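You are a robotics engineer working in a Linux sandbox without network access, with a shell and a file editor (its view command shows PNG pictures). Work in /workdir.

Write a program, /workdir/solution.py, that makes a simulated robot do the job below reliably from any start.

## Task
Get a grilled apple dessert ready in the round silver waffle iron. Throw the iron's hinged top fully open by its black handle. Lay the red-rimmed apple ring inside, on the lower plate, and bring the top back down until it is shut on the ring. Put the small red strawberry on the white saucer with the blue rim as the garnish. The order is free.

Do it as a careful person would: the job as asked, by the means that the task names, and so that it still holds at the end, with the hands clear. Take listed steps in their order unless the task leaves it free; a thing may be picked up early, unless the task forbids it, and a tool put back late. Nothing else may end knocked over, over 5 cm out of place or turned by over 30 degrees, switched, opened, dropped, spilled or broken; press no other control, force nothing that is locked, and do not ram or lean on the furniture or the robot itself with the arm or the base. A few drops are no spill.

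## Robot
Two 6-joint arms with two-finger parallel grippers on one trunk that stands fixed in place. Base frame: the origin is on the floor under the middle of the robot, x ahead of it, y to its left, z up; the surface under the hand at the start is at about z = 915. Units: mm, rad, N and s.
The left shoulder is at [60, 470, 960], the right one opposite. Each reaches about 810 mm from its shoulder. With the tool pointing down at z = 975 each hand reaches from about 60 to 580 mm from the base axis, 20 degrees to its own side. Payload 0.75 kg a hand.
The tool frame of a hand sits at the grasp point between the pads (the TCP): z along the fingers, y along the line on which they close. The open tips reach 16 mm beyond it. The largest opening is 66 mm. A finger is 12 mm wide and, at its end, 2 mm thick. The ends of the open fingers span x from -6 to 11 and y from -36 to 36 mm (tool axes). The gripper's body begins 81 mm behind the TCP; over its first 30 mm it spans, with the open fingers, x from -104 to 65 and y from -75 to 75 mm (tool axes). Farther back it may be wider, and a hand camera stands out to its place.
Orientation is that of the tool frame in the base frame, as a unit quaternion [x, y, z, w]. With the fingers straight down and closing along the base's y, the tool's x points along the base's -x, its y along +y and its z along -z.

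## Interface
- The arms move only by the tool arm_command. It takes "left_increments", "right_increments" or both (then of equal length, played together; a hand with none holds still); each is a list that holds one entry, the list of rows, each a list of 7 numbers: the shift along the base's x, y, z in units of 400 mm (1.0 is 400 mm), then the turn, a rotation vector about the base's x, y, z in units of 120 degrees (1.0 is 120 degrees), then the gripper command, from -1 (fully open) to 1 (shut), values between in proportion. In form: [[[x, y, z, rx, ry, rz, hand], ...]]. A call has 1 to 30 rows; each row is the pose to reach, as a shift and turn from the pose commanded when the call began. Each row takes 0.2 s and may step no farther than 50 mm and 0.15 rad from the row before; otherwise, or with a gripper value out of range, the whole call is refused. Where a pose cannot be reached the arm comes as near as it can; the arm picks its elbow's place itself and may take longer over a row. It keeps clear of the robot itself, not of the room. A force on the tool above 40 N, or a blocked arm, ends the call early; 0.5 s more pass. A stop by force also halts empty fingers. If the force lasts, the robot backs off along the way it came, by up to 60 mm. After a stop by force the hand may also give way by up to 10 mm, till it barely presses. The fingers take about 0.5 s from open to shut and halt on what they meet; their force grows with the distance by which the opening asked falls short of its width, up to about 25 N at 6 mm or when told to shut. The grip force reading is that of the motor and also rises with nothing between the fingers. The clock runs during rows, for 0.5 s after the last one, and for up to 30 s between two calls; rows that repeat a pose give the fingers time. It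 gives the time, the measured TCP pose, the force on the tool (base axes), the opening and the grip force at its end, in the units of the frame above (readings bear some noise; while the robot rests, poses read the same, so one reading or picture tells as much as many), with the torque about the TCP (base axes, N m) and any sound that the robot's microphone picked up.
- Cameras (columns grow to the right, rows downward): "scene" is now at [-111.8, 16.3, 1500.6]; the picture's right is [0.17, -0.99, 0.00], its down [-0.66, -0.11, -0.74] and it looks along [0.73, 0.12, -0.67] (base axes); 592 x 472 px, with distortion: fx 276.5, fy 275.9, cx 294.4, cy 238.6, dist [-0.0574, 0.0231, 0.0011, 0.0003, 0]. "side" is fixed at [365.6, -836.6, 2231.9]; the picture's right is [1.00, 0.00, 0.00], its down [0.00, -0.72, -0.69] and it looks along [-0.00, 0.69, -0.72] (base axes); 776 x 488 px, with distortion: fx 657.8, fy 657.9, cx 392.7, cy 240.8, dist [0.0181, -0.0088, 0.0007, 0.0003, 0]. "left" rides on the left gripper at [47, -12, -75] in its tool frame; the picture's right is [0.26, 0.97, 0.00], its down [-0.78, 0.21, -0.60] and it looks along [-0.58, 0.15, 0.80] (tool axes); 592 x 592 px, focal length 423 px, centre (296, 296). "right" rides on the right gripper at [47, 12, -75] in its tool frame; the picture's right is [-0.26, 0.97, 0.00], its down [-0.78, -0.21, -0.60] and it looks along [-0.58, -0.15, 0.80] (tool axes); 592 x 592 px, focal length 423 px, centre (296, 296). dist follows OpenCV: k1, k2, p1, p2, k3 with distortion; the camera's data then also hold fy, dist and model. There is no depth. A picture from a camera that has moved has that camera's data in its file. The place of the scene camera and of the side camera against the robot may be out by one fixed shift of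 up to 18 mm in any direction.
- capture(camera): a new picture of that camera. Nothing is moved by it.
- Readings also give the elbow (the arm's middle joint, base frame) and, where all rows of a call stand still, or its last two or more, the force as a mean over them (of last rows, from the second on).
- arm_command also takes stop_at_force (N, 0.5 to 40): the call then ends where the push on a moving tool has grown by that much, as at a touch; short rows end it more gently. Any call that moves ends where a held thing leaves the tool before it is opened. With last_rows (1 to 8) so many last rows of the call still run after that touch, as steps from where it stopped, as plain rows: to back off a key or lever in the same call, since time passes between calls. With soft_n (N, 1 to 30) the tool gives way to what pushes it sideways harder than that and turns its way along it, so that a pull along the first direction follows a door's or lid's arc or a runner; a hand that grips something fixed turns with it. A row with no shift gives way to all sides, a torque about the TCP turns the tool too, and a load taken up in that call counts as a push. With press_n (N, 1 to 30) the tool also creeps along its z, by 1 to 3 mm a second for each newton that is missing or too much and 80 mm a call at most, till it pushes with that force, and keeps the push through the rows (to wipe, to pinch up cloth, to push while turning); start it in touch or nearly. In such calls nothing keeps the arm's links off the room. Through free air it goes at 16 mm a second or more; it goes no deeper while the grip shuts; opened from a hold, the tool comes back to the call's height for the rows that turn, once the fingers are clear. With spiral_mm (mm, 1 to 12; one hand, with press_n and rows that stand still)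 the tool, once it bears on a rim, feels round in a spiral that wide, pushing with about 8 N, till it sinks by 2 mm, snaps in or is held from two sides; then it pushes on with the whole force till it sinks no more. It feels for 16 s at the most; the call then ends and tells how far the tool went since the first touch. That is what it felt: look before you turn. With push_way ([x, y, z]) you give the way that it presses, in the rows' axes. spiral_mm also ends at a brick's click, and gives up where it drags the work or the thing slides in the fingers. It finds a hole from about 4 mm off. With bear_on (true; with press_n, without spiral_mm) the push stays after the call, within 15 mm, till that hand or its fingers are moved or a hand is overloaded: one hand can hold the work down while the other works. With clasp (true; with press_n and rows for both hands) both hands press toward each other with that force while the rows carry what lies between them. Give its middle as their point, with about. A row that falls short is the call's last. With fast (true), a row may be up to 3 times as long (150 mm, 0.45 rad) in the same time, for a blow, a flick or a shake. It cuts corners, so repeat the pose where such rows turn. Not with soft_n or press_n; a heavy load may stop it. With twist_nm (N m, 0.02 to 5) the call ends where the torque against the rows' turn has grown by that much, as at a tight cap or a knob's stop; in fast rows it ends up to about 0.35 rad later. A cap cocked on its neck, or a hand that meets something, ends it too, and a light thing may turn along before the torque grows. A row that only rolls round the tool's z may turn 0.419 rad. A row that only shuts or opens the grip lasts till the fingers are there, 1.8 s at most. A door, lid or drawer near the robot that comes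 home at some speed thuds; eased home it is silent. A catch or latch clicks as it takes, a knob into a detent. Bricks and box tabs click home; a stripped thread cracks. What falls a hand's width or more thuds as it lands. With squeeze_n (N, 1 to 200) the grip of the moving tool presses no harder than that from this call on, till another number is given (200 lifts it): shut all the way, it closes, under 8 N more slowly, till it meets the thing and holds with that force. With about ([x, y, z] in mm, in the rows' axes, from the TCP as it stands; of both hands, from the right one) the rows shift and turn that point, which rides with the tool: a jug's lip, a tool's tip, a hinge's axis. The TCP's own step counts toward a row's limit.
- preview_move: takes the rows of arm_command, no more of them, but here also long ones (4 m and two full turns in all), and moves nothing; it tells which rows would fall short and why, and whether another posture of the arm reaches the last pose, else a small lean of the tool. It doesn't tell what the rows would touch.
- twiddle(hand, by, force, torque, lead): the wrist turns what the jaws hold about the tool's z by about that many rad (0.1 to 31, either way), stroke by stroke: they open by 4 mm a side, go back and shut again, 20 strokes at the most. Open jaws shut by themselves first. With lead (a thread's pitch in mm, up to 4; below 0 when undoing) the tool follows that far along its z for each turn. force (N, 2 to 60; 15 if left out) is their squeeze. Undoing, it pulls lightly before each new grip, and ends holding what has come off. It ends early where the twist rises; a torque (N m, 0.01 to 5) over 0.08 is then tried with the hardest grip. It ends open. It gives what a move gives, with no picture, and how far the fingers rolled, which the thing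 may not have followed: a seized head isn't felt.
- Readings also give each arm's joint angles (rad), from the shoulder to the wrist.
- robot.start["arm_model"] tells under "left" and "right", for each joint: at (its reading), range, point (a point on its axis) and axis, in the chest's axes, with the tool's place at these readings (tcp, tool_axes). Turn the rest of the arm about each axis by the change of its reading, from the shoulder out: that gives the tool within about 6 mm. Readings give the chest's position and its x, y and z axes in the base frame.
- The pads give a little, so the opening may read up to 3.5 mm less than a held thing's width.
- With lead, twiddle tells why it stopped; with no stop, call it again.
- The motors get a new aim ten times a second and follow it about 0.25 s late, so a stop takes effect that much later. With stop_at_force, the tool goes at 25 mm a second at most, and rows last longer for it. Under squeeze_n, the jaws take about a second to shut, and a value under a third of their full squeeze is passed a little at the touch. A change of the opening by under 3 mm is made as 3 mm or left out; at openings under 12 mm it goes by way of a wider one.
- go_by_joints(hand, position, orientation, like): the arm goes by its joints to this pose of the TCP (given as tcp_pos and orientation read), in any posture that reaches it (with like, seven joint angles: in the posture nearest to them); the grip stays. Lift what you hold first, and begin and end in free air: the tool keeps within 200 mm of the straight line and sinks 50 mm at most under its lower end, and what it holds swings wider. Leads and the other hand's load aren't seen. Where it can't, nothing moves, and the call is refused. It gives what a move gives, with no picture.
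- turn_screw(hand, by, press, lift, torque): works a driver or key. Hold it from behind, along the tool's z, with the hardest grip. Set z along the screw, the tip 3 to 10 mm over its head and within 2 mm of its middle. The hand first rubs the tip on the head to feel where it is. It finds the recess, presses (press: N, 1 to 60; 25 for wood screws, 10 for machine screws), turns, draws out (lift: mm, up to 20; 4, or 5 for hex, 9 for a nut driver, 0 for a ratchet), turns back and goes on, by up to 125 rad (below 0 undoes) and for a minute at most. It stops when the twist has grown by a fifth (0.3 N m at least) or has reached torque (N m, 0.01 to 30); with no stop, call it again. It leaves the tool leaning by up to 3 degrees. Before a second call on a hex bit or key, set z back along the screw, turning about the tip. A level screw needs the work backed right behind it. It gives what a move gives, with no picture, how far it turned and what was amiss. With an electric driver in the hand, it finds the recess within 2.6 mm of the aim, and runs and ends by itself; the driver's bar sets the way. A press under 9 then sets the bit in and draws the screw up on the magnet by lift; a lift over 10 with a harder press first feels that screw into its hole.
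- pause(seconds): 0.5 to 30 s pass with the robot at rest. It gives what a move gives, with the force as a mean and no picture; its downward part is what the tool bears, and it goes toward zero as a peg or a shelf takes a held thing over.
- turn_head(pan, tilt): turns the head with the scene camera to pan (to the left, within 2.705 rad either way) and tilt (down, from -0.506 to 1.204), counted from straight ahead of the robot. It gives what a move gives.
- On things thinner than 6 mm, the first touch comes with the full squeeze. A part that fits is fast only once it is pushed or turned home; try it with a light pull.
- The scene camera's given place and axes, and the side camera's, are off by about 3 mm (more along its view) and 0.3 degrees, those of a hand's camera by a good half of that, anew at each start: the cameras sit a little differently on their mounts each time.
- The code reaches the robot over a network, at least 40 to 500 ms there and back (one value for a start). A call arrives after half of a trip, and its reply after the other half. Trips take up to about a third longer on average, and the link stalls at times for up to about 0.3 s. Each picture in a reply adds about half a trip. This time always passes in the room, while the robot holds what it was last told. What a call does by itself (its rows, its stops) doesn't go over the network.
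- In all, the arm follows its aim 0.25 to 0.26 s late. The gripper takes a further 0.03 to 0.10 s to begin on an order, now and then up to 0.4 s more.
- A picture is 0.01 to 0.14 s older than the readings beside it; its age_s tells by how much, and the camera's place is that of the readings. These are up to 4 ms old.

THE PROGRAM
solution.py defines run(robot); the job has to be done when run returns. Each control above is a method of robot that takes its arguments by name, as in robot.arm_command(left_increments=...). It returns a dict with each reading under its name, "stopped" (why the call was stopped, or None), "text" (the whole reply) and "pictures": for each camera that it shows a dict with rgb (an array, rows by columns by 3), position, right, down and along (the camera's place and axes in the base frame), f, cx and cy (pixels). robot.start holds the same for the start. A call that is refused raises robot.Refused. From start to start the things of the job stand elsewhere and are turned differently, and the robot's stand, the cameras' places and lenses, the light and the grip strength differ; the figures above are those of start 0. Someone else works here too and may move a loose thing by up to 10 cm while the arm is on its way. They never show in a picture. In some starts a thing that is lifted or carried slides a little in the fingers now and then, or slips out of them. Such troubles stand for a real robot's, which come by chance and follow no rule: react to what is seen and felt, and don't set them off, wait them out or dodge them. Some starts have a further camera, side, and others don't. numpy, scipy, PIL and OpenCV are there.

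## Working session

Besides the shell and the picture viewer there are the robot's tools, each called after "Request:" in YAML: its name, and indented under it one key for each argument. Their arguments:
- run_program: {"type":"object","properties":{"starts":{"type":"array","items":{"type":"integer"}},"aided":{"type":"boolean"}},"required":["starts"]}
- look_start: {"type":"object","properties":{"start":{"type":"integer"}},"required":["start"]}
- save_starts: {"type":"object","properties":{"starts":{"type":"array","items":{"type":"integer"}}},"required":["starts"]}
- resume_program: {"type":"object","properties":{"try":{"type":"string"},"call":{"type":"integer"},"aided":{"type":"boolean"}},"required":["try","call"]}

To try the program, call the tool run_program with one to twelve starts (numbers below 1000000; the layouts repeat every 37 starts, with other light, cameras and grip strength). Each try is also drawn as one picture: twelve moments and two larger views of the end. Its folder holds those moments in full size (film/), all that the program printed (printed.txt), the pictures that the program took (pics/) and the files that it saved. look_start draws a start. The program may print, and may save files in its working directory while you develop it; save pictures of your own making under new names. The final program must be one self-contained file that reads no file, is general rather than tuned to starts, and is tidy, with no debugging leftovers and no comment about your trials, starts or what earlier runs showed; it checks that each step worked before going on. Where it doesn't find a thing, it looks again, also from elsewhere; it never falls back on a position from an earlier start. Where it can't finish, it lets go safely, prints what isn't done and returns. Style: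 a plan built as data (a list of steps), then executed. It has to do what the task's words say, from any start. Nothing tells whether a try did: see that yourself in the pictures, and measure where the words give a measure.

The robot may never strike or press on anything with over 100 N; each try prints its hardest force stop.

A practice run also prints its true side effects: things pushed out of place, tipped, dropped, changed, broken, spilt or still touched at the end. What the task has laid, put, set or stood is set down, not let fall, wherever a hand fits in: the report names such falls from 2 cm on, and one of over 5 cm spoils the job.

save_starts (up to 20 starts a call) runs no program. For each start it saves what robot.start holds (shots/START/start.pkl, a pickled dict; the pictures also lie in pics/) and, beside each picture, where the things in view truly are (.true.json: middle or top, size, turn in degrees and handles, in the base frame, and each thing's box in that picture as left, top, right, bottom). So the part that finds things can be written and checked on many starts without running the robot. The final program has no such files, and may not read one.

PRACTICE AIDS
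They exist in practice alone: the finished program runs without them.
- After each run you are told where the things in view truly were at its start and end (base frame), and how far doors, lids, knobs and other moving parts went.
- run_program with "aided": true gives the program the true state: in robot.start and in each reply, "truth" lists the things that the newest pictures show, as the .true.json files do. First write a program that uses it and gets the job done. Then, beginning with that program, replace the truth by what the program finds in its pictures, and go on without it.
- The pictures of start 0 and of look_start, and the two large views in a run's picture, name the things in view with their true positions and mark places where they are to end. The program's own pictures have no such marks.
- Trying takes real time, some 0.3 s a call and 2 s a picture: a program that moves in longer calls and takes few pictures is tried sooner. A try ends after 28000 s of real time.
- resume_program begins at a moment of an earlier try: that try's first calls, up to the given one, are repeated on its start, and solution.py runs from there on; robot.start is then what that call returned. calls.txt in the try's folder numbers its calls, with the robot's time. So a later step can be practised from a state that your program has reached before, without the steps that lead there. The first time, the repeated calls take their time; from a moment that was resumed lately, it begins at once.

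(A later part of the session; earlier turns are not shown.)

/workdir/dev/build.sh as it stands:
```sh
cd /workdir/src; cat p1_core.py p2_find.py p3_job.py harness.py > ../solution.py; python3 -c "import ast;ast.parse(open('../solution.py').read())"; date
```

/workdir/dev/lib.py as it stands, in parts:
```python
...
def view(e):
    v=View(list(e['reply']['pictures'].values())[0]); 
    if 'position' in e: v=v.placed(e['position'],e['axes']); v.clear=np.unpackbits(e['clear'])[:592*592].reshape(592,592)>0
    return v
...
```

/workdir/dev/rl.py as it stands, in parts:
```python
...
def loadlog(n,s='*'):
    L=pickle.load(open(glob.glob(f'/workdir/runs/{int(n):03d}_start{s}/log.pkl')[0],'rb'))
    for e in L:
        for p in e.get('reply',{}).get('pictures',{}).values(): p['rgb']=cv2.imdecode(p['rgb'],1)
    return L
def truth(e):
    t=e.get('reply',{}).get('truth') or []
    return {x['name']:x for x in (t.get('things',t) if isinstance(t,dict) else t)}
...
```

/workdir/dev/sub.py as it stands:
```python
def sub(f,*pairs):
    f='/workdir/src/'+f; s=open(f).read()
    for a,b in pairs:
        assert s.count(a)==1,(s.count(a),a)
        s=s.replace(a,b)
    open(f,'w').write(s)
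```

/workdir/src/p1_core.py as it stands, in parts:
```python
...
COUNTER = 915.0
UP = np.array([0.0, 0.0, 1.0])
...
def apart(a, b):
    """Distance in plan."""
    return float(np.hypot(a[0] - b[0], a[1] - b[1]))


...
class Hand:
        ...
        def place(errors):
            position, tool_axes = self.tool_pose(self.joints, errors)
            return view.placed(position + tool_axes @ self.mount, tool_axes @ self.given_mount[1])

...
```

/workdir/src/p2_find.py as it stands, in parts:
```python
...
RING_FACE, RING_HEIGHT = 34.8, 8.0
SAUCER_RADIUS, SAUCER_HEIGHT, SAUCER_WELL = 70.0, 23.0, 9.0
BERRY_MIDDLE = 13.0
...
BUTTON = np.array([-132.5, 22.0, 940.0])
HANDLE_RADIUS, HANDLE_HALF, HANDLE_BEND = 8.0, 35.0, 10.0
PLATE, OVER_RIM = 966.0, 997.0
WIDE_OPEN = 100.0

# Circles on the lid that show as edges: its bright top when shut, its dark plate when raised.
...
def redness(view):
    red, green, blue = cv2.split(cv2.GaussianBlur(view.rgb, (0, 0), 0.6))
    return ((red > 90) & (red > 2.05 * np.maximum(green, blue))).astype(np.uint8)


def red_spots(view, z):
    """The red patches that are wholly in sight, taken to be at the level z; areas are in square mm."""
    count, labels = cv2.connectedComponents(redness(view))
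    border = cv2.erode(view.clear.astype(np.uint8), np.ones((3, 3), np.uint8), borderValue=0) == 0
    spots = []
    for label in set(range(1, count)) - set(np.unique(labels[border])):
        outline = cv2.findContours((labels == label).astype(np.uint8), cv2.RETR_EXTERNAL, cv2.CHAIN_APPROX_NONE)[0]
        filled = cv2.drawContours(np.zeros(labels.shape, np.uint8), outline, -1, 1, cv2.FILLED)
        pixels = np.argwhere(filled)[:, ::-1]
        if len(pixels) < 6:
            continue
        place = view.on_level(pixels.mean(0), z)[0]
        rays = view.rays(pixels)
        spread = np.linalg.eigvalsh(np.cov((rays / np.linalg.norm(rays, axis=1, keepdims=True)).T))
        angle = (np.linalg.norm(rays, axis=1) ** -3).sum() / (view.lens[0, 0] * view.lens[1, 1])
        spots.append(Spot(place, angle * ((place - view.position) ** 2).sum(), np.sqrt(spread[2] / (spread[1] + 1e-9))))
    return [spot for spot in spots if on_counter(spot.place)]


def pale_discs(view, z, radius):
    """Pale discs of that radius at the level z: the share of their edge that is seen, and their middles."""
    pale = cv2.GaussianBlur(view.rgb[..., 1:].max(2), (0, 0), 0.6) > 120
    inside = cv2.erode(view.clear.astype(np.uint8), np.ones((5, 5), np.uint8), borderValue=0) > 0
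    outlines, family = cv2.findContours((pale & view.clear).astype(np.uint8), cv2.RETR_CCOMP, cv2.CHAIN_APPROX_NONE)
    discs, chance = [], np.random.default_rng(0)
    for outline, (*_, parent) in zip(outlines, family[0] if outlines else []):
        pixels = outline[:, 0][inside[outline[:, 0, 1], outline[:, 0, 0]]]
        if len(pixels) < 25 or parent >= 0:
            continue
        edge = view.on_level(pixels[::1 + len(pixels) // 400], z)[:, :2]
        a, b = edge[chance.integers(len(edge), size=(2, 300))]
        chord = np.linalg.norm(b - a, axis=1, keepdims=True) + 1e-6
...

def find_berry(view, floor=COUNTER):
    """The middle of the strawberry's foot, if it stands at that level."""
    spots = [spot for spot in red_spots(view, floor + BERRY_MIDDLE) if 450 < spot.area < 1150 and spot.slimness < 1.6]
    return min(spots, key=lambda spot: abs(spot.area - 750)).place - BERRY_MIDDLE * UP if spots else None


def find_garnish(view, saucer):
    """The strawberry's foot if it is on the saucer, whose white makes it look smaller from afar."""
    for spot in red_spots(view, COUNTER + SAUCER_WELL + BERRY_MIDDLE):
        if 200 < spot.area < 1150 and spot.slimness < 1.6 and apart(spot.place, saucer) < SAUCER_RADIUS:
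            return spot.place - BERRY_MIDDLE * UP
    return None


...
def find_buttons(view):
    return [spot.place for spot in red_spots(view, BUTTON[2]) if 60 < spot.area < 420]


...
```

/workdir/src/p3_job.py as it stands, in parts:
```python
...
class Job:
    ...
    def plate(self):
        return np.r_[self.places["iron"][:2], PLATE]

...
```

```bash
cd /workdir; cat src/p1_core.py; cat src/harness.py; cat src/faults.py; cat dev/lib.py; cat dev/sub.py; cat dev/rep.py
```

```text
"""Grilled apple dessert: strawberry on the saucer, apple ring shut into the waffle iron.

The arms' readings are some degrees and millimetres out, so every hand picture is matched against
the counter's grain in the scene picture, and a filter learns the arms' errors from that. All
places below are in the frame that this gives. Lengths are in mm, named angles in degrees.
"""
import copy
from collections import namedtuple

import cv2
import numpy as np
from scipy.spatial.transform import Rotation

COUNTER = 915.0
UP = np.array([0.0, 0.0, 1.0])

# The gripper, in tool axes; the y of a finger's points is counted from its pad.
FULLY_OPEN = 66.0
TIP = 16.0
TIP_HALF_WIDTH = 5.7
PAD_MIDDLE = np.array([2.7, 0.0, 0.0])
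FINGER_EDGES = np.array([[11.5, 11.5, -2], [8.4, 0.35, 16], [-3.0, 0.3, 16], [-8.5, 1.0, -16]])
FINGER_HULL = np.array([[8.4, 0, 16], [-3, 0, 16], [12, 12, -2], [13, 60, -22], [14, 1, -45],
                        [-14, 1, -45], [-24, 60, -45]])

# The arm: farther than REACH from the shoulder, the wrist's friction reads as a collision.
WRIST_TO_TCP = 200.0
ARM_LINK = 303.0
REACH = 562.0


class Setback(Exception):
    """An attempt went wrong; the step may be tried again."""


# ---------------------------------------------------------------------------------------- geometry

def turn(axis, degrees):
    return Rotation.from_euler(axis, degrees, degrees=True).as_matrix()


def matrix(rotation_vector):
    return Rotation.from_rotvec(rotation_vector).as_matrix()


def vector(rotation):
    return Rotation.from_matrix(rotation).as_rotvec()


def attitude(heading, tilt):
    """Fingers down, tilted forward along the heading, closing across it."""
    return turn("z", heading) @ turn("y", -tilt) @ np.diag([-1.0, 1.0, -1.0])


def apart(a, b):
    """Distance in plan."""
    return float(np.hypot(a[0] - b[0], a[1] - b[1]))


def lattice(*axes):
    return np.stack(np.meshgrid(*axes, indexing="ij"), -1).reshape(-1, len(axes))


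def eased(count):
    """Shares of a way, one for each row, that start and end gently."""
    return 0.5 - 0.5 * np.cos(np.pi * np.arange(1, count + 1) / count)


def summit(score, guess, spans, steps, rounds=3):
    """The parameters that score best, by grid searches that narrow in; and their score."""
    guess, spans, steps = (np.array(a, float) for a in (guess, spans, steps))
    for _ in range(rounds):
        counts = np.round(spans / steps).astype(int)
        tried = guess + lattice(*[np.arange(-n, n + 1) * s for n, s in zip(counts, steps)])
        scores = np.concatenate([score(part) for part in np.array_split(tried, 1 + len(tried) // 2000)])
        guess = tried[scores.argmax()]
        spans, steps = np.minimum(spans, steps * 4 / 3), steps / 3
    return guess, scores.max()


class Chain:
    """Kinematics of one arm."""

    JOINTS = [0, 1, 3, 4, 5, 6]

    def __init__(self, start, side):
        model, chest = start["arm_model"][side], np.array(start["chest position"])
        self.rest, self.ranges, points, axes = (
            np.array(model[key], float)[self.JOINTS] for key in ("at", "range", "point", "axis"))
        self.points = points + chest
        self.axes = axes / np.linalg.norm(axes, axis=1, keepdims=True)
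        self.tcp = np.array(model["tcp"]) + chest
        self.tool = Rotation.from_matrix(np.array(model["tool_axes"]).T).as_matrix()
        self.shoulder = self.points[1]

    def forward(self, joints):
        """The tool's position and axes, and the Jacobian."""
        rotation, shift, axes, points = np.eye(3), np.zeros(3), [], []
        for own, axis, point in zip(matrix(self.axes * (joints - self.rest)[:, None]), self.axes, self.points):
            axes.append(rotation @ axis)
            points.append(rotation @ point + shift)
            shift = shift + rotation @ (point - own @ point)
            rotation = rotation @ own
        position = rotation @ self.tcp + shift
        jacobian = np.vstack([np.cross(axes, position - np.array(points)).T, np.transpose(axes)])
        return position, rotation @ self.tool, jacobian

    def inverse(self, position, axes, joints):
        """The joint angles for a pose, in the posture of the given ones."""
        weights = np.array([1, 1, 1, 200, 200, 200.0])
        for _ in range(60):
            at, at_axes, jacobian = self.forward(joints)
            miss = weights * np.r_[position - at, vector(axes @ at_axes.T)]
            if np.linalg.norm(miss) < 0.01:
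                break
            jacobian = jacobian * weights[:, None]
            step = np.linalg.solve(jacobian.T @ jacobian + 4 * np.eye(6), jacobian.T @ miss)
            joints = np.clip(joints + step * min(1, 0.4 / abs(step).max()), *self.ranges.T)
        if np.linalg.norm(miss) > 2:
            raise Setback("a pose is out of the arm's reach")
        return joints


# ---------------------------------------------------------------------------------------- pictures

class View:
    """A picture with the place of its camera."""

    def __init__(self, picture):
        self.rgb = picture["rgb"].astype(np.float32)
        self.position = np.array(picture["position"], float)
        self.axes = Rotation.from_matrix(
            np.transpose([picture[key] for key in ("right", "down", "along")])).as_matrix()
        self.lens = np.array([[picture["f"], 0, picture["cx"]],
                              [0, picture.get("fy", picture["f"]), picture["cy"]], [0, 0, 1.0]])
        self.distortion = np.array(picture.get("dist", np.zeros(5)), float)
        self.shade = cv2.GaussianBlur(np.log(self.rgb.mean(2) + 10), (0, 0), 0.7)
        self.clear = np.ones(self.shade.shape, bool)

    def placed(self, position, axes):
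        view = copy.copy(self)
        view.position, view.axes = position, axes
        return view

    def project(self, points):
        """Pixels of points; far outside the picture for those beside or behind the camera."""
        seen = (np.asarray(points, float) - self.position) @ self.axes
        depth = np.maximum(seen[..., 2], 1e-3)
        x, y = seen[..., 0] / depth, seen[..., 1] / depth
        if self.distortion.any():
            k1, k2, p1, p2, k3 = self.distortion
            r2 = np.minimum(x * x + y * y, 3.0)
            gain = 1 + r2 * (k1 + r2 * (k2 + r2 * k3))
            x, y = (x * gain + 2 * p1 * x * y + p2 * (r2 + 2 * x * x),
                    y * gain + 2 * p2 * x * y + p1 * (r2 + 2 * y * y))
        return np.clip(np.stack([x, y], -1) * self.lens.diagonal()[:2] + self.lens[:2, 2], -2e4, 2e4)

    def rays(self, pixels):
        flat = cv2.undistortPoints(np.asarray(pixels, float).reshape(-1, 1, 2), self.lens, self.distortion)
        return np.c_[flat.reshape(-1, 2), np.ones(len(flat))] @ self.axes.T

    def on_level(self, pixels, z):
        """Where the pixels' rays meet the level z; far away for those that don't."""
        rays = self.rays(pixels)
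        return self.position + rays * ((z - self.position[2]) / np.minimum(rays[:, 2], -1e-3))[:, None]

    def sample(self, image, points):
        """An image's values at points (rows x columns x 3), and which of them are in sight."""
        pixels = self.project(points).astype(np.float32)
        seen = cv2.remap(self.clear.astype(np.float32), pixels, None, cv2.INTER_LINEAR) > 0.99
        return cv2.remap(image, pixels, None, cv2.INTER_LINEAR), seen

    def contrast(self, bright, dark):
        """For pairs of points across an edge: from -1 to 1, how much brighter the first ones are."""
        (a, seen_a), (b, seen_b) = self.sample(self.shade, bright), self.sample(self.shade, dark)
        return (a - b) / (abs(a - b) + 0.25) * (seen_a & seen_b)


def both_fingers(points, opening):
    return [(points + [0, opening / 2, 0]) * [1, side, 1] for side in (1, -1)]


def mount_shift(view, opening):
    """How far a hand camera (placed in tool axes) sits from its given place, by the fingers' edges."""
    detail = view.shade - cv2.GaussianBlur(view.shade, (0, 0), 2.5)
    across, down = cv2.Sobel(detail, -1, 1, 0), cv2.Sobel(detail, -1, 0, 1)

    def score(shifts):
        total = 0
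        for corners in both_fingers(FINGER_EDGES, opening):
            for first, second, count in zip(corners, corners[1:], (48, 16, 48)):
                edge = np.linspace(first, second, count + 2)[1:-1]
                pixels = view.project(edge - (shifts @ view.axes.T)[:, None]).astype(np.float32)
                along = np.diff(view.project([first, second]), axis=0)[0]
                slope = (across * along[1] - down * along[0]) / np.linalg.norm(along)
                steep = cv2.remap(slope.astype(np.float32), pixels, None, cv2.INTER_LINEAR)
                total = total + np.sqrt(abs(steep.reshape(len(shifts), -1, 4).mean(2))).sum(1)
        return total * np.exp(-0.002 * (shifts ** 2).sum(1))

    return view.axes @ summit(score, np.zeros(3), [5, 5, 5], [0.33, 0.33, 0.5], rounds=2)[0]


class Survey:
    """Learns the errors of the scene camera and of both arms from the counter's grain.

    The state holds the scene camera's turn and shift and, for each arm, its joints' offsets, its
    base's shift and a small further shift and turn of the tool that changes from place to place.
    """

    CELL = 1.5
    ARM = {"left": slice(6, 21), "right": slice(21, 36)}
    DRIFT = np.r_[np.full(3, 1.0), np.full(3, np.radians(0.17))]
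    SPREAD = np.r_[np.full(3, np.radians(0.3)), np.full(3, 9.0),
                   np.tile(np.r_[np.radians([1.5, 0.8, 0.8, 3.5, 2.2, 3.5]), np.full(3, 4.0), DRIFT], 2)]

    def __init__(self):
        self.state = np.zeros(36)
        self.covariance = np.diag(self.SPREAD ** 2)
        self.reference = None
        self.matched_at = {}

    def errors(self, side):
        return self.state[self.ARM[side]]

    def corrected(self, scene, state=None):
        state = self.state if state is None else state
        return scene.placed(scene.position + state[3:6], matrix(state[:3]) @ scene.axes)

    def grain(self, view, cells):
        """The counter's grain at the cells, evened out in contrast, and where it is in sight."""
        blur = 0.3 * self.CELL * view.lens[0, 0] / (view.position[2] - COUNTER)
        shade, seen = view.sample(cv2.GaussianBlur(view.shade, (0, 0), blur), cells)
        bright = cv2.dilate(cv2.GaussianBlur(view.rgb.max(2), (0, 0), 2), np.ones((5, 5), np.uint8))
        seen &= view.sample(bright, cells)[0] < 140
        seen &= np.linalg.norm(cells - view.position, axis=-1) < 3.3 * (view.position[2] - COUNTER)
        weight = seen.astype(np.float32)

        def smooth(image, mm):
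            sigma = mm / self.CELL
            return cv2.GaussianBlur(image * weight, (0, 0), sigma) / (cv2.GaussianBlur(weight, (0, 0), sigma) + 1e-4)

        band = smooth(shade, 1.8) - smooth(shade, 8)
        return band / np.sqrt(smooth(band * band, 16) + 1e-4) * weight, seen

    def matches(self, view, patch, search):
        """Pixels of the hand picture and of the scene picture that show the same spots."""
        scene = self.corrected(self.reference)
        corner = np.r_[view.position[:2] + 180 * view.axes[:2, 2] - 270, COUNTER]
        steps = np.arange(0, 540, self.CELL)
        cells = corner + lattice(steps, steps, [0]).reshape(len(steps), len(steps), 3)
        (near, seen), (far, _) = self.grain(view, cells), self.grain(scene, cells)
        half, slack = int(patch / self.CELL), int(search / self.CELL) + 1
        pairs = []
        for i, j in lattice(*[np.arange(half, len(steps) - half, int(0.6 * half))] * 2):
            box = np.s_[i - half:i + half + 1, j - half:j + half + 1]
            if seen[box].mean() < 0.7:
                continue
            top, left = max(0, i - half - slack), max(0, j - half - slack)
            window, power = far[top:i + half + slack + 1, left:j + half + slack + 1], (near[box] ** 2).sum()
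            energy = cv2.matchTemplate(window ** 2, seen[box].astype(np.float32), cv2.TM_CCORR)
            fit = cv2.matchTemplate(window, near[box], cv2.TM_CCORR) / np.sqrt(power * np.maximum(energy, power / 2))
            a, b = np.unravel_index(fit.argmax(), fit.shape)
            if fit[a, b] > 0.5 and 0 < a < fit.shape[0] - 1 and 0 < b < fit.shape[1] - 1:
                finer = [0.5 * (u - w) / (u - 2 * v + w - 1e-9) for u, v, w in (fit[a - 1:a + 2, b], fit[a, b - 1:b + 2])]
                pairs.append([[i, j, 0], [top + half + a + finer[0], left + half + b + finer[1], 0]])
        if len(pairs) < 8:
            return None
        pairs = corner + self.CELL * np.array(pairs)
        _, agree = cv2.estimateAffine2D(*(pairs[:, k, :2].astype(np.float32) for k in (0, 1)),
                                        ransacReprojThreshold=1.5 + search / 12)
        pairs = pairs[agree.ravel() > 0]
        return (view.project(pairs[:, 0]), scene.project(pairs[:, 1])) if len(pairs) >= 8 else None

    def fit(self, side, place, pixels, prior):
        """Moves the state so that matched pixels meet on the counter; gives its covariance and the gaps."""
        def gaps(state):
            near = place(state[self.ARM[side]]).on_level(pixels[0], COUNTER)
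            return (near - self.corrected(self.reference, state).on_level(pixels[1], COUNTER))[:, :2]

        known, noise = np.linalg.inv(self.covariance), max(0.5, 0.1 * np.sqrt(len(pixels[0])))
        for tolerance in (100, 3, 1, 1):
            gap = gaps(self.state)
            slopes = np.stack([(gaps(self.state + nudge) - gap).ravel() / nudge.sum()
                               for nudge in np.diag(1e-3 * self.SPREAD)], 1)
            weights = np.repeat(1 / (1 + (gap ** 2).sum(1) / tolerance ** 2), 2) / noise ** 2
            information = known + slopes.T @ (weights[:, None] * slopes)
            self.state = self.state - np.linalg.solve(
                information, slopes.T @ (weights * gap.ravel()) + known @ (self.state - prior))
        return np.linalg.inv(information), np.linalg.norm(gaps(self.state), axis=1)

    def learn(self, side, place):
        """Takes in a hand picture; place(errors) gives its view for the arm's errors."""
        if side in self.matched_at and self.update(side, place, [(30, 14), (25, 4)], 12):
            return True
        return self.update(side, place, [(35, 65), (30, 12), (25, 4)], 30)

    def update(self, side, place, stages, least_matches):
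        """Matches and fits in stages (patch size, search range); keeps the result if it is sound."""
        where = place(self.errors(side)).position
        kept = np.exp(-np.linalg.norm(where - self.matched_at.get(side, where)) / 200)
        drift = np.arange(36)[self.ARM[side]][9:]
        fade = np.ones(36)
        fade[drift] = kept
        before = self.state, self.covariance
        prior = self.state * fade
        self.covariance = self.covariance * np.outer(fade, fade)
        self.covariance[drift, drift] += (1.05 - kept ** 2) * self.DRIFT ** 2
        self.state = prior
        for patch, search in stages:
            pixels = self.matches(place(self.errors(side)), patch, search)
< truncated lines 311-335 >
...ide])
        position, axes = self.aim
        self.given_mount = axes.T @ (view.position - position), axes.T @ view.axes
        self.mount = self.given_mount[0] + mount_shift(view.placed(*self.given_mount), self.width)

    def take(self, reply):
        """Notes a reply's readings; the position is read more finely than the joints."""
        joints = np.array(reply[self.side + "_joint angles"])[Chain.JOINTS]
        position, _, jacobian = self.chain.forward(joints)
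        levers, miss = jacobian[:3], reply[self.side + "_tcp_pos"] - position
        self.joints = joints + levers.T @ np.linalg.solve(levers @ levers.T + 1e4 * np.eye(3), miss)
        self.width = reply[self.side + "_width"]

    def tool_pose(self, joints, errors):
        position, axes, _ = self.chain.forward(joints + errors[:6])
        return position + errors[6:9] + errors[9:12], matrix(errors[12:]) @ axes

    @property
    def pose(self):
        position, axes = self.tool_pose(self.joints, self.survey.errors(self.side))
        return position + axes @ PAD_MIDDLE, axes

    def joints_for(self, position, axes, near):
        errors = self.survey.errors(self.side)
        tcp = position - axes @ PAD_MIDDLE - errors[6:9] - errors[9:12]
        return self.chain.inverse(tcp, matrix(-errors[12:]) @ axes, near + errors[:6]) - errors[:6]

    def heading(self, point):
        offset = point - self.chain.shoulder
        return np.degrees(np.arctan2(offset[1], offset[0]))

    def wrist(self, position, axes):
        """From the shoulder to the wrist, for a pose."""
        return position - WRIST_TO_TCP * axes[..., 2] - self.chain.shoulder - self.survey.errors(self.side)[6:9]

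    def reaches(self, position, axes):
        return np.linalg.norm(self.wrist(position, axes)) <= REACH

    def within_reach(self, position, axes):
        """The position, drawn in toward the shoulder where the arm would be stretched."""
        wrist = self.wrist(position, axes)
        excess = 1 - np.sqrt(REACH ** 2 - wrist[2] ** 2) / np.hypot(*wrist[:2])
        return position - max(0, excess) * wrist * [1, 1, 0]

    def lag_band(self, joints):
        """How far each joint's order has to lead it for it to move down, and up: sag and friction."""
        levers = -self.chain.forward(joints)[2][2] / 500
        sag = np.array([0, -8 + 20.7 * levers[1], 10, 0, -7 + 11 * levers[4], 0]) / 1000
        friction = np.array([3.3, 7 + 12 * abs(levers[1]), 10.5, 2.3, 5.5, 3.8]) / 1000
        return np.array([-sag - friction, -sag + friction]) + self.lag_errors

    def send(self, aims, **options):
        """Plays commanded poses, with steps put in between where two are too far apart."""
        dense = []
        for (start, start_axes), (end, end_axes) in zip([self.aim] + aims, aims):
            spin = vector(end_axes @ start_axes.T)
            count = int(max(np.linalg.norm(end - start) / 48, np.linalg.norm(spin) / 0.14)) + 1
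            dense += [(start + (end - start) * k / count, matrix(spin * k / count) @ start_axes)
                      for k in range(1, count + 1)]
        for first in range(0, len(dense), 30):
            part = dense[first:first + 30]
            rows = [[*((position - self.aim[0]) / 400).tolist(),
                     *(vector(axes @ self.aim[1].T) / np.radians(120)).tolist(),
                     1 - 2 * self.opening / FULLY_OPEN] for position, axes in part]
            reply = self.robot.arm_command(**{self.side + "_increments": [rows]}, **options)
            self.take(reply)
            self.aim = part[-1]
            if reply["stopped"]:
                self.aim = self.chain.forward(self.joints + self.lag_band(self.joints).mean(0))[:2]
                self.planned, self.aim_is_sure = None, False
                raise Setback(f"the {self.side} arm was stopped: {reply['stopped']}")

    def follow(self, poses, loaded=False):
        """Goes through poses, leading each joint by its lag. Under load, a lag is left to stand."""
        joints = self.planned if loaded and self.planned is not None else self.joints
        low, high = self.lag_band(joints)
        lead = np.clip((self.chain.inverse(*self.aim, joints) - joints - low) / (high - low), 0, 1)
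        mark, driven, aims = joints, np.zeros(6, bool), []
        for pose in poses:
            joints = self.joints_for(*pose, joints)
            moved = abs(joints - mark) > 0.0007
            lead, mark, driven = np.where(moved, joints > mark, lead), np.where(moved, joints, mark), driven | moved
            low, high = self.lag_band(joints)
            aims.append(self.chain.forward(joints + low + lead * (high - low))[:2])
        self.send(aims)
        self.planned = joints if loaded else None
        if not loaded:
            self.learn_lag(joints, (lead[driven].astype(int), np.flatnonzero(driven)))

    def learn_lag(self, wanted, edges):
        """Learns from where a free move ended; after a stop, that tells the pose the robot counts from."""
        if self.aim_is_sure:
            self.lag_errors[edges] += 0.35 * (wanted - self.joints)[edges[1]]
            self.lag_errors = np.clip(self.lag_errors, -0.012, 0.012)
        else:
            self.aim = self.aim[0] + self.chain.forward(self.joints)[0] - self.chain.forward(wanted)[0], self.aim[1]
            self.aim_is_sure = True

    def move(self, position, axes, pace=30.0, via=()):
        """Goes to a pose in straight lines, at a mean pace in mm a row."""
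        start, start_axes = self.pose
        corners, spin = np.array([start, *via, position]), vector(axes @ start_axes.T)
        marks = np.r_[0, np.linalg.norm(np.diff(corners, axis=0), axis=1).cumsum()]
        shares = eased(int(max(marks[-1] / pace, np.linalg.norm(spin) / 0.08)) + 2)
        points = np.transpose([np.interp(shares * marks[-1], marks, values) for values in corners.T])
        self.follow([(point, matrix(spin * share) @ start_axes) for point, share in zip(points, shares)])

    def settle(self, position, axes, pace, within):
        """Goes to a pose and corrects itself till it is within so many mm."""
        for _ in range(4):
            self.move(position, axes, pace)
            if np.linalg.norm(self.pose[0] - position) <= within:
                return
        if np.linalg.norm(self.pose[0] - position) > within + 4:
            raise Setback(f"the {self.side} hand doesn't get to its place")

    def fingers(self, opening, squeeze=None):
        """Sets the opening, with the arm at rest; gives the opening reached."""
        if squeeze is not None or opening != self.opening:
            self.opening = opening
            self.send([self.aim] * (3 if squeeze is None else 8), **({"squeeze_n": squeeze} if squeeze else {}))
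        return self.width

    def wait(self, seconds):
        """Rests; gives the opening after that."""
        self.take(self.robot.pause(seconds=seconds))
        return self.width

    def look(self):
        """A hand picture, with the camera's true place and the fingers marked as hiding the rest."""
        view = View(self.robot.capture(camera=self.side)["pictures"][self.side])
        axes = view.axes @ self.given_mount[1].T
        self.joints = self.chain.inverse(view.position - axes @ self.given_mount[0], axes, self.joints)
        hidden = np.zeros(view.shade.shape, np.uint8)
        for hull in both_fingers(FINGER_HULL, self.width):
            pixels = view.placed(self.mount, self.given_mount[1]).project(hull)
            cv2.fillConvexPoly(hidden, cv2.convexHull(pixels.astype(np.int32)), 1)
        view.clear = cv2.dilate(hidden, np.ones((9, 9), np.uint8)) == 0

        def place(errors):
            position, tool_axes = self.tool_pose(self.joints, errors)
            return view.placed(position + tool_axes @ self.mount, tool_axes @ self.given_mount[1])

        self.survey.learn(self.side, place)
        return place(self.survey.errors(self.side))


# ======================================================== DEV HARNESS
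import pickle, time, traceback
np.set_printoptions(precision=1, suppress=True, linewidth=200)
LOG = []
def slim(r):
    r = dict(r)
    if 'pictures' in r:
        r['pictures'] = {c: {**p, 'rgb': cv2.imencode('.jpg', p['rgb'], [1, 96, cv2.IMWRITE_JPEG_SAMPLING_FACTOR, cv2.IMWRITE_JPEG_SAMPLING_FACTOR_444])[1]} for c, p in r['pictures'].items() if c != 'side' or 'taken' in r}
    return r
def note(*a):
    s = ' '.join(str(round(x, 2)) if isinstance(x, float) else str(x) for x in a)
    LOG.append(dict(kind='note', text=s))
def peek(hand, tag):
    hand.robot.capture(camera=hand.side); LOG[-1]['tag'] = tag
class Spy:
    def __init__(s, robot):
        s.r = robot; s.start = robot.start; s.Refused = robot.Refused
        LOG.append(dict(kind='start', reply=slim(robot.start)))
    def __getattr__(s, name):
        def call(**kw):
            r = getattr(s.r, name)(**kw)
            LOG.append(dict(kind=name, args=kw, reply=slim(r), tag=''))
            return r
        return call
def _wrap():
    look, follow, learn = Hand.look, Hand.follow, Survey.learn
    def look2(h):
        v = look(h); e = [x for x in LOG if x['kind'] == 'capture'][-1]
        e.update(tag='look', position=v.position, axes=v.axes, clear=np.packbits(v.clear), state=h.survey.state.copy(), pose=h.pose, q=h.joints, mount=h.mount - h.given_mount[0], ok=h.survey.ok, jump=h.survey.jump)
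        return v
    def learn2(s, side, place):
        a = place(s.errors(side)); s.ok = learn(s, side, place); b = place(s.errors(side))
        s.jump = np.r_[b.position - a.position, np.degrees(vector(b.axes @ a.axes.T))]
        return s.ok
    def follow2(h, poses, **k):
        q0, qa0 = h.joints, h.chain.inverse(*h.aim, h.joints)
        try: follow(h, poses, **k)
        finally: LOG[-1].update(q0=q0, qa0=qa0, q=h.joints, qa=h.chain.inverse(*h.aim, h.joints), qd=h.joints_for(*poses[-1], h.joints), rows=len(poses), goal=poses[-1], pose=h.pose, lagerr=h.lag_errors.copy(), side=h.side, loaded=k.get('loaded', False))
    Hand.look, Hand.follow, Survey.learn = look2, follow2, learn2
_wrap()
_run = globals().get('experiment') or run
def run(robot):
    try: _run(Spy(robot))
    except Exception: print(traceback.format_exc()[-700:])
    finally: pickle.dump(LOG, open('log.pkl', 'wb'))

# fault injection (practice only)
def _faults():
    state = {}
    carry, search, view_iron, init = Job.carry, Job.search, Job.view_iron, Job.__init__
    def init2(job, robot):
        init(job, robot)
        rng = np.random.default_rng(int(robot.start['pictures']['scene']['rgb'].sum()) % 10**6)
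        a = rng.uniform(0, 6.28)
        state.update(drop={'strawberry': rng.uniform(0.3, 0.95), 'apple ring': rng.uniform(0.4, 0.72)}, shift=rng.choice(['saucer', 'strawberry', 'ring', 'iron1', 'iron2']), by=rng.uniform(30, 70) * np.array([np.cos(a), np.sin(a), 0]))
        note('TROUBLE plan', state)
    def carry2(job, foot, tilt, via=()):
        hand, food = job.load[:2]
        share = state['drop'].pop(food.name, None)
        if share is None: return carry(job, foot, tilt, via)
        follow = Hand.follow
        def cut(h, poses, **k):
            follow(h, poses[:max(1, int(share * len(poses)))], **k)
            note('TROUBLE drop at', h.pose[0])
            h.fingers(66); h.fingers(10)
            raise Setback('injected drop')
        Hand.follow = cut
        try: carry(job, foot, tilt, via)
        finally: Hand.follow = follow
    def search2(job, **f):
        names = list(f); search(job, **f)
        if state['shift'] in names and (state['shift'] != 'saucer' or not state['drop'].get('strawberry')):
            job.places[state['shift']] = job.places[state['shift']] + state['by']; state['shift'] = None
        if state['shift'] == 'iron2' and 'ring' in names and not state['drop']:
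            job.places['iron'] = job.places['iron'] + state['by'] * [-np.sign(state['by'][0]), 1, 0]; state['shift'] = None
    def view2(job):
        v = view_iron(job)
        if state['shift'] == 'iron1': job.places['iron'] = job.places['iron'] + state['by']; state['shift'] = None
        return v
    Job.carry, Job.search, Job.view_iron, Job.__init__ = carry2, search2, view2, init2
_faults()
exec(open('/workdir/dev/ld.py').read())
from rl import loadlog,truth,show,listing
from mont import mont
def view(e):
    v=View(list(e['reply']['pictures'].values())[0]); 
    if 'position' in e: v=v.placed(e['position'],e['axes']); v.clear=np.unpackbits(e['clear'])[:592*592].reshape(592,592)>0
    return v
def fine(v,f):
    th=np.arange(0,360,2.); rs=np.arange(30,40,0.1)
    for it in range(2):
        P=f+[0,0,8]+np.stack([circle(r,th) for r in rs])
        c,seen=v.sample(v.rgb[...,1].copy(),P)
        g=-np.gradient(cv2.GaussianBlur(c,(0,0),sigmaX=0.7,sigmaY=3),axis=0)
        r=rs[g.argmax(0)]; ok=seen.all(0)&(abs(r-34.8)<3); a=np.radians(th[ok])
        A=np.column_stack([np.ones(len(a)),np.cos(a),np.sin(a),np.cos(16*a),np.sin(16*a)])
        c=np.linalg.lstsq(A,r[ok],rcond=None)[0]; f=f+[c[1],c[2],0]
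    return f,np.degrees(np.arctan2(c[4],c[3]))/16
def sub(f,*pairs):
    f='/workdir/src/'+f; s=open(f).read()
    for a,b in pairs:
        assert s.count(a)==1,(s.count(a),a)
        s=s.replace(a,b)
    open(f,'w').write(s)
import pickle,glob,sys,re,numpy as np
from rl import truth
def rep(f,full=False):
    L=pickle.load(open(f,'rb')); out=[]; tilt=0; F=0; prev=None; drops=[]; wbar=[]; looks=[0,0]; T0={}
    for i,e in enumerate(L):
        r=e.get('reply',{})
        if e['kind']=='note':
            t=re.sub(r'np\.float64|array|[\[\]\(\),]','',e['text']); t=re.sub(r'(\d+\.\d)\d+',r'\1',t) if not t.startswith(('iron','bar')) else re.sub(r'(\d+\.\d\d)\d+',r'\1',t); t=re.sub(r'np.int64| 915\.',' ',t); t=re.sub(r' +',' ',t)
            if full or t.split()[0] in('TROUBLE','trial','angle','button','lid','garnish','slide') or 'None' in t and not t.startswith('loaded'): out.append(f'{i}:{t}')
        if 'ok' in e: looks[bool(e['ok'])]+=1
        if e['kind']=='arm_command':
            sd=[k for k in e['args'] if 'incr' in k][0].split('_')[0]
            F=max(F,np.linalg.norm(r[sd+'_wrist_force']))
            T=truth(e); tilt=max(tilt,T.get('waffle iron',{}).get('tilt',0))
            if sd=='left' and r['left_gripper_force']>8 and r['left_width']<25: wbar.append(r['left_width'])
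            if prev is not None and prev[1].get(sd+'_gripper_force',0)>2 and r[sd+'_gripper_force']<1:
                for n in('apple ring','hulled strawberry'):
                    if n in T and n in prev[0] and np.linalg.norm(np.subtract(T[n]['centre'],r[sd+'_tcp_pos']))<45 and T[n]['centre'][2]>935: drops.append((n[0],*(np.subtract(prev[0][n]['centre'],T[n]['centre'])).astype(int).tolist()))
            prev=T,r
    print(f.split('/')[-2],f'F{F:.0f} irontilt{tilt} drops{drops} looks{looks} bar',wbar); print('   ',' | '.join(out))
for f in sorted(glob.glob(f'/workdir/runs/{int(sys.argv[1]):03d}_start{sys.argv[2] if len(sys.argv)>2 else "*"}/log.pkl')): rep(f,len(sys.argv)>3)
```

View /workdir/dev/m1.png

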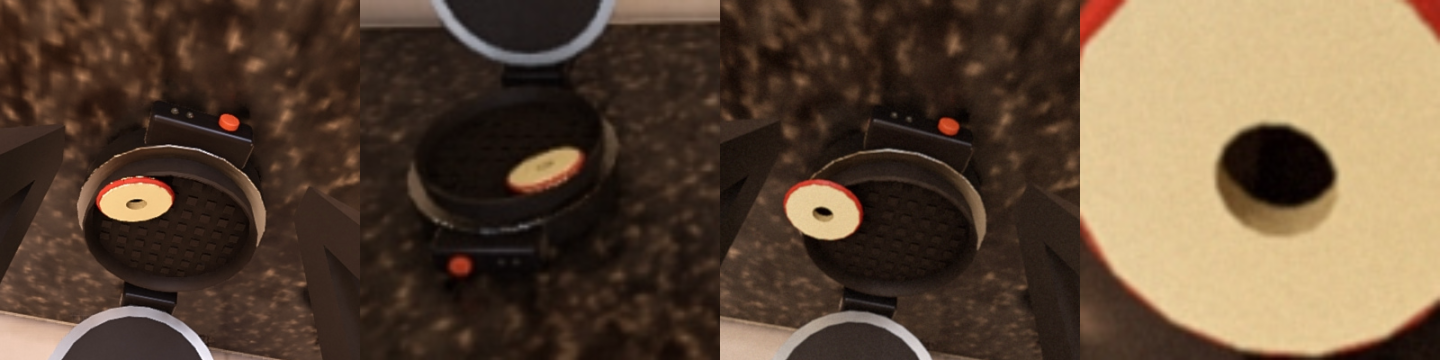

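```bash
cd /workdir; sed -n 305,340p src/p1_core.py; cat dev/rl.py; cat dev/ld.py; cat dev/mont.py; ls runs | tail -30; cd dev; python3 rep.py 16 46 full; python3 rep.py 16 61 full
```

```text
        prior = self.state * fade
        self.covariance = self.covariance * np.outer(fade, fade)
        self.covariance[drift, drift] += (1.05 - kept ** 2) * self.DRIFT ** 2
        self.state = prior
        for patch, search in stages:
            pixels = self.matches(place(self.errors(side)), patch, search)
            if pixels is None:
                break
            covariance, gaps = self.fit(side, place, pixels, prior)
        if pixels is None or len(gaps) < least_matches or np.median(gaps) > 0.9:
            self.state, self.covariance = before
            return False
        self.covariance, self.matched_at[side] = covariance, where
        return True


# -------------------------------------------------------------------------------------------- arms

class Hand:
    """One arm, steered by the true pose of the point between its pads."""

    def __init__(self, robot, side, survey):
        self.robot, self.side, self.survey = robot, side, survey
        self.chain = Chain(robot.start, side)
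        self.take(robot.start)
        self.aim = self.chain.forward(self.joints)[:2]
        self.opening = FULLY_OPEN
        self.lag_errors = np.zeros((2, 6))
        self.planned = None
        self.aim_is_sure = True
        view = View(robot.start["pictures"][side])
        position, axes = self.aim
        self.given_mount = axes.T @ (view.position - position), axes.T @ view.axes
        self.mount = self.given_mount[0] + mount_shift(view.placed(*self.given_mount), self.width)

    def take(self, reply):
import pickle,cv2,numpy as np,glob,sys
np.set_printoptions(precision=1,suppress=True,linewidth=200)
def loadlog(n,s='*'):
    L=pickle.load(open(glob.glob(f'/workdir/runs/{int(n):03d}_start{s}/log.pkl')[0],'rb'))
    for e in L:
        for p in e.get('reply',{}).get('pictures',{}).values(): p['rgb']=cv2.imdecode(p['rgb'],1)
    return L
def truth(e):
    t=e.get('reply',{}).get('truth') or []
    return {x['name']:x for x in (t.get('things',t) if isinstance(t,dict) else t)}
def tstr(e):
    T=truth(e); o=[]
    if 'waffle iron lid' in T: o.append(f"lid {T['waffle iron lid']['now']}")
    for n,k in(('waffle iron','I'),('apple ring','R'),('hulled strawberry','B'),('china saucer','S')):
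        if n in T and 'centre' in T[n]: o.append(k+str([int(x) for x in T[n]['centre']]).replace(' ','')+(f"t{T[n]['tilt']}" if T[n].get('tilt') else '')+(f"y{T[n]['yaw']}" if k=='I' and T[n]['yaw']!=-90 else ''))
    return ' '.join(o)
def listing(L,a=0,b=10**9,moves=True):
    for i,e in enumerate(L):
        if not a<=i<=b: continue
        if e['kind']=='note': print(i,'#',e['text'])
        elif e['kind']=='capture': print(i,'pic',e['args']['camera'],e['tag'],*((e['ok'],e['jump']) if 'ok' in e else ()),tstr(e))
        elif e['kind']=='arm_command' and (moves or e['reply']['stopped']):
            sd=[k for k in e['args'] if 'incr' in k][0].split('_')[0]; r=e['reply']
            if 'goal' in e: print(i,sd[0],'L' if e['loaded'] else '',e['goal'][0].round(),'err',e['pose'][0]-e['goal'][0],'F',np.array(r[sd+'_wrist_force']).round(),'w',r[sd+'_width'],r['stopped'] or '')
            else: print(i,sd[0],'w',r[sd+'_width'],r[sd+'_gripper_force'],r['stopped'] or '')
def show(L,idx,out='/workdir/dev/m1.png',cols=4,scale=0.6,gamma=0.8):
    from mont import mont
    ims=[]
    for i in idx:
        e=L[i]; p=list(e['reply']['pictures'].values())[0]
        im=np.clip(255*(p['rgb'][:,:,::-1]/255.)**gamma,0,255).astype(np.uint8).copy()
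        cv2.putText(im,f"{i} {e['tag']}",(5,20),0,0.7,(0,255,0),2); ims.append(im)
    cv2.imwrite(out,mont(ims,cols,scale))
if __name__=='__main__':
    L=loadlog(sys.argv[1],sys.argv[2]); listing(L,*[int(x) for x in sys.argv[3:]])
import sys,time
for f in ('p1_core','p2_find'): exec(open(f'/workdir/src/{f}.py').read())
np.set_printoptions(precision=1,suppress=True,linewidth=200)
import pickle, cv2, numpy as np, sys
def mont(ims, cols, scale=1):
    h=max(i.shape[0] for i in ims); w=max(i.shape[1] for i in ims)
    rows=(len(ims)+cols-1)//cols
    M=np.zeros((rows*h,cols*w,3),np.uint8)
    for k,i in enumerate(ims):
        M[k//cols*h:k//cols*h+i.shape[0],k%cols*w:k%cols*w+i.shape[1]]=i
    if scale!=1: M=cv2.resize(M,None,fx=scale,fy=scale,interpolation=cv2.INTER_AREA if scale<1 else cv2.INTER_CUBIC)
    return M
if __name__=='__main__':
    cam=sys.argv[1]; ims=[]
    for s in sys.argv[3:]:
        d=pickle.load(open(f'shots/{s}/start.pkl','rb'))
        i=d['pictures'][cam]['rgb'][:,:,::-1].copy()
        cv2.putText(i,s,(5,20),0,0.7,(0,255,0),2); ims.append(i)
    cv2.imwrite(sys.argv[2],mont(ims,3))
010_start0
011_start0
012_start0
012_start15
012_start19
012_start4
013_start19
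014_start15
014_start19
014_start4
015_start40
015_start42
015_start44
015_start47
015_start49
015_start50
015_start55
015_start58
015_start59
015_start64
015_start68
015_start72
016_start43
016_start45
016_start46
016_start48
016_start51
016_start53
016_start57
016_start61
016_start46 F28 irontilt1 drops[('h', 0, 0, 1), ('a', -6, -6, 19)] looks[2, 60] bar [17.8, 17.8, 15.5, 14.2]
    1:TROUBLE plan {'drop': {'strawberry': 0.4 'apple ring': 0.6} 'shift': np.str_'strawberry' 'by': 57.3 -32.5 0. } | 8:search saucer 433.3 -241.9  | 9:search strawberry 488.2 -49.8  | 10:garnish right 24 | 13:close in None | 14:TROUBLE the strawberry is no longer where it was | 18:search saucer 435.3 -240.8  | 19:search strawberry 489.6 -49.3  | 20:garnish right 18 | 23:close in 488.3 -49.1  | 26:close in 488.3 -49.1  | 36:TROUBLE drop at 464.2 -113.2 968.  | 39:TROUBLE injected drop | 45:search saucer 434.7 -240.7  | 46:search strawberry 465. -112.9  | 47:garnish right 12 | 51:close in 464.3 -113.  | 54:close in 464.1 -113.  | 65:saucer 437.7 -239.5  | 73:search saucer 434.6 -240.3  | 74:search strawberry 438.9 -236.3 924.  | 76:search iron 551.1 259. 0.  | 79:iron 548.3 260.6 0.2 0.0 0.75 0.17 | 82:button 0.5 143.0 | 96:bar 660.2 260.6 1247.2 0.66 | 97:angle 89.5 0.1 -0.5 0.1 | 108:bar 707.5 259.4 1243.8 0.66 | 109:angle 100.2 0.1 -1.8 1.7 | 113:iron 549.3 260.5 0.2 98.66 0.08 0.7 | 114:loaded None | 117:search ring 441.2 89.7  | 120:close in 441.9 89.7  | 123:close in 441.7 89.8  | 132:trial -54 53.8 53.5 | 142:trial -36 59.7 59.7 | 148:TROUBLE drop at 473.8 219.7 1015.5 | 151:TROUBLE injected drop | 157:iron 550. 260.9 0.2 99.55 0.08 0.76 | 158:loaded None | 161:search ring None | 164:search ring None | 167:search ring None | 170:search ring None | 173:search ring None | 178:search ring None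 | 181:search ring None | 184:search ring None | 187:search ring None | 190:search ring None | 191:TROUBLE the ring can't be found | 194:iron 549.6 260.7 0.2 98.66 0.07 0.72 | 195:loaded None | 198:search ring None | 201:search ring None | 204:search ring None | 207:search ring None | 210:search ring None | 214:search ring None | 217:search ring None | 220:search ring None | 223:search ring None | 226:search ring None | 227:TROUBLE the ring can't be found | 230:iron 549.8 260.6 0.2 98.66 0.07 0.72 | 231:loaded None | 234:search ring None | 237:search ring None | 240:search ring None | 243:search ring None | 246:search ring None | 250:search ring None | 253:search ring None | 256:search ring 684.7 -541.5  | 259:close in None | 260:TROUBLE the apple ring is no longer where it was | 264:iron 549.8 260.6 0.2 98.66 0.08 0.69 | 265:loaded None | 269:search ring None | 272:search ring None | 275:search ring None | 278:search ring None | 281:search ring None | 285:search ring None | 288:search ring None | 291:search ring 685.9 -542.3  | 294:close in None | 295:TROUBLE the apple ring is no longer where it was | 299:iron 550.1 260.7 0.3 98.88 0.08 0.69 | 300:loaded None | 304:search ring None | 307:search ring None | 310:search ring None | 313:search ring None | 316:search ring None | 320:search ring None | 323:search ring None | 326:search ring None | 329:search ring None | 332:search ring None | 333:TROUBLE the ring can't be found | 336:iron 550. 260.8 0.2 98.44 0.06 0.69 | 337:loaded None | 340:search saucer 432.6 -240.2  | 341:search strawberry 436.7 -235.8 924. 
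016_start61 F27 irontilt1 drops[('a', 1, -1, 10)] looks[2, 34] bar [17.8, 17.8, 15.5, 14.2]
    1:TROUBLE plan {'drop': {'strawberry': 0.8 'apple ring': 0.6} 'shift': np.str_'iron1' 'by': -29.1 53.5 0. } | 8:search saucer 476.1 -141.8  | 9:search strawberry 414.8 36.2  | 10:garnish right 22 | 13:close in 411.8 35.3  | 16:close in 411.8 35.4  | 23:TROUBLE drop at 465.3 -130.5 979.6 | 26:TROUBLE injected drop | 32:search saucer 473.2 -141.6  | 33:search strawberry 487.8 -155.3 924.  | 35:search iron 550.2 311.8 -0.2 | 38:iron 549.9 313.3 0.2 0.0 0.72 0.18 | 42:button 61.5 239.8 | 43:TROUBLE the iron is no longer where it was | 47:iron 550.3 313.7 0.3 0.0 0.6 0.11 | 50:iron 550.3 313.4 0.1 0.0 0.72 0.18 | 53:button 0.4 186.4 | 67:bar 662.2 314.1 1247.7 0.67 | 68:angle 89.5 0.1 0.5 0.6 | 77:bar 708.1 314. 1242.9 0.67 | 78:angle 99.9 0.1 0.3 0.6 | 82:iron 551.6 313.7 0.2 99.55 0.11 0.69 | 83:loaded None | 86:search ring 499.2 98.4  | 89:close in 500.3 98.6  | 92:close in 500.5 98.5  | 101:trial -49 53.8 53.8 | 112:trial -31 58.7 58.7 | 118:TROUBLE drop at 494.3 247.2 1015.9 | 121:TROUBLE injected drop | 127:iron 552. 313.2 0.3 99.55 0.06 0.79 | 128:loaded 533. 239.2 966.  | 131:close in 519.6 236.5 966.  | 134:close in None | 135:TROUBLE the apple ring is no longer where it was | 139:iron 552.4 313.5 0.2 99.55 0.08 0.76 | 140:loaded 526.2 238.6 966.  | 143:close in None | 144:TROUBLE the apple ring is no longer where it was | 148:iron 552.2 313.4 0.3 99.77 0.07 0.78 | 149:loaded 533.2 237.9 966.  | 152:close in 519.6 236.5 966.  | 155:close in None | 156:TROUBLE the apple ring is no longer where it was | 160:iron 552.2 313.4 0.2 99.55 0.07 0.77 | 161:loaded None | 164:search ring None | 167:search ring None | 170:search ring None | 173:search ring None | 176:search ring None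 | 181:search ring None | 184:search ring None | 187:search ring None | 190:search ring None | 193:search ring None | 194:TROUBLE the ring can't be found | 197:iron 552.5 313.6 0.3 99.11 0.08 0.73 | 198:loaded 533.6 238.1 966.  | 201:close in 519.7 237. 966.  | 204:close in None | 205:TROUBLE the apple ring is no longer where it was | 209:iron 552.5 313.6 0.3 99.33 0.06 0.78 | 210:loaded 533.7 237.9 966.  | 213:search saucer 472.7 -142.1  | 214:search strawberry 487.6 -155.7 924. 
```

```bash
cd /workdir/dev; cp -r ../src ../dev/src_before_rim; cat > e.py <<'EOF'
from sub import sub
sub('p2_find.py',
('PLATE, OVER_RIM = 966.0, 997.0','PLATE, ON_RIM, OVER_RIM = 966.0, 981.0, 997.0'),
('''def red_spots(view, z):
    """The red patches that are wholly in sight, taken to be at the level z; areas are in square mm."""
    count, labels = cv2.connectedComponents(redness(view))
''','''def paleness(view):
    return (cv2.GaussianBlur(view.rgb[..., 1:].max(2), (0, 0), 0.6) > 120).astype(np.uint8)


def find_spots(view, colour, z):
    """The patches of a colour that are wholly in sight, taken to be at the level z; areas are in square mm."""
    count, labels = cv2.connectedComponents(colour(view))
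'''),
('''    pale = cv2.GaussianBlur(view.rgb[..., 1:].max(2), (0, 0), 0.6) > 120
''','''    pale = paleness(view)
'''),
('cv2.findContours((pale & view.clear).astype(np.uint8), cv2.RETR_CCOMP','cv2.findContours(pale & view.clear, cv2.RETR_CCOMP'),
('''def find_berry(view, floor=COUNTER):
    """The middle of the strawberry's foot, if it stands at that level."""
    spots = [spot for spot in red_spots(view, floor + BERRY_MIDDLE) if 450 < spot.area < 1150 and spot.slimness < 1.6]
''','''def find_ring_on_rim(view, plate):
    """Roughly the middle of the ring's underside, if it lies or leans on the rim round that plate."""
    for spot in find_spots(view, paleness, ON_RIM + RING_HEIGHT):
        if 1000 < spot.area < 4500 and spot.slimness < 3.2 and PLATE_ROOM - 15 < apart(spot.place, plate) < 115:
            return spot.place - RING_HEIGHT * UP
    return None


def find_berry(view, floor=COUNTER):
    """The middle of the strawberry's foot, if it stands at that level."""
    spots = find_spots(view, redness, floor + BERRY_MIDDLE)
    spots = [spot for spot in spots if 450 < spot.area < 1150 and spot.slimness < 1.6]
'''),
('red_spots(view, COUNTER + SAUCER_WELL','find_spots(view, redness, COUNTER + SAUCER_WELL'),
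('red_spots(view, BUTTON[2])','find_spots(view, redness, BUTTON[2])'),
('WIDE_OPEN = 100.0\n','PLATE_ROOM = 50.0\nWIDE_OPEN = 100.0\n'),
)
EOF
python3 e.py; cat > t.py <<'EOF'
exec(open("lib.py").read())
import glob
for f in sorted(glob.glob('/workdir/runs/01[456]_start*')):
    n,s=f.split('/')[-1].split('_start')
    L=loadlog(n,s); o=[]
    for i,e in enumerate(L):
        if e['kind']=='note' and e['text'].startswith('loaded'):
            c=[x for x in L[:i] if x['kind']=='capture'][-1]; v=view(c); T=truth(c)
            p=np.array(T['waffle iron']['centre'],float)
            t=[x for x in L[:i] if x['kind']=='note' and x['text'].startswith('iron')][-1]['text']
            import re; a=[float(x) for x in re.findall(r'-?\d+\.\d*',t)[:2]]; p=np.r_[a,966]
            sp=[(s_.place.round(),round(s_.area),round(s_.slimness,1)) for s_ in find_spots(v,paleness,989) if s_.area>400 and apart(s_.place,p)<140]
            r=find_ring_on_rim(v,p)
            o.append((i,None if r is None else r.round(),T.get('apple ring',{}).get('centre') if r is not None else '',[(round(apart(x[0],p)),x[1],float(x[2])) for x in sp]))
    print(n,s,*o[:4])
EOF
python3 t.py
```

```text
014 15 (72, None, '', []) (125, None, '', [(19, 2438, 1.4)])
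014 19 (72, None, '', []) (125, None, '', [(18, 2378, 1.4)])
014 4 (72, None, '', []) (118, None, '', [(20, 2295, 1.5)])
015 40 (73, None, '', []) (107, None, '', [(22, 2402, 1.4)])
015 42 (73, None, '', []) (110, None, '', [(21, 2365, 1.4)])
015 44 (72, None, '', []) (109, None, '', [(23, 2308, 1.5)])
015 47 (70, None, '', []) (169, None, '', [(20, 2400, 1.4)])
015 49 (75, None, '', []) (124, None, '', [(18, 2451, 1.4)])
015 50 (75, None, '', []) (120, None, '', [(15, 2440, 1.4)])
015 55 (72, None, '', []) (114, None, '', [(22, 2371, 1.4)])
015 58 (71, None, '', []) (115, None, '', [(20, 2319, 1.5)])
015 59 (104, None, '', []) (170, None, '', [(19, 2349, 1.4)])
015 64 (71, None, '', []) (106, None, '', [(106, 479, 3.5), (23, 2394, 1.4)])
015 68 (75, None, '', []) (112, None, '', [(24, 2298, 1.5)])
015 72 (79, None, '', []) (143, None, '', [(17, 2325, 1.5)])
016 43 (75, None, '', []) (141, None, '', []) (197, None, '', []) (234, None, '', [(20, 2334, 1.4)])
016 45 (85, None, '', []) (119, None, '', []) (153, None, '', [(20, 2370, 1.4)])
016 46 (114, None, '', []) (158, array([494., 215., 981.]), [504.0, 215.0, 982.0], [(72, 1984, 1.9)]) (195, array([494., 215., 981.]), [504.0, 215.0, 982.0], [(72, 1935, 1.9)]) (231, array([494., 215., 981.]), [504.0, 215.0, 982.0], [(72, 1910, 1.9)])
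016 48 (100, None, '', []) (143, None, '', []) (205, None, '', []) (249, None, '', [(22, 2360, 1.4)])
016 51 (84, None, '', []) (131, None, '', []) (194, None, '', [(18, 2456, 1.4)])
016 53 (108, None, '', []) (140, None, '', []) (172, None, '', [(20, 2354, 1.5)])
016 57 (77, None, '', []) (89, None, '', []) (132, None, '', []) (174, None, '', [(22, 2354, 1.4)])
016 61 (83, None, '', []) (128, array([513., 239., 981.]), [515.0, 236.0, 988.0], [(84, 2844, 1.4)]) (140, array([513., 239., 981.]), [515.0, 236.0, 988.0], [(84, 2919, 1.4)]) (149, array([513., 239., 981.]), [515.0, 236.0, 988.0], [(84, 2847, 1.4)])
```

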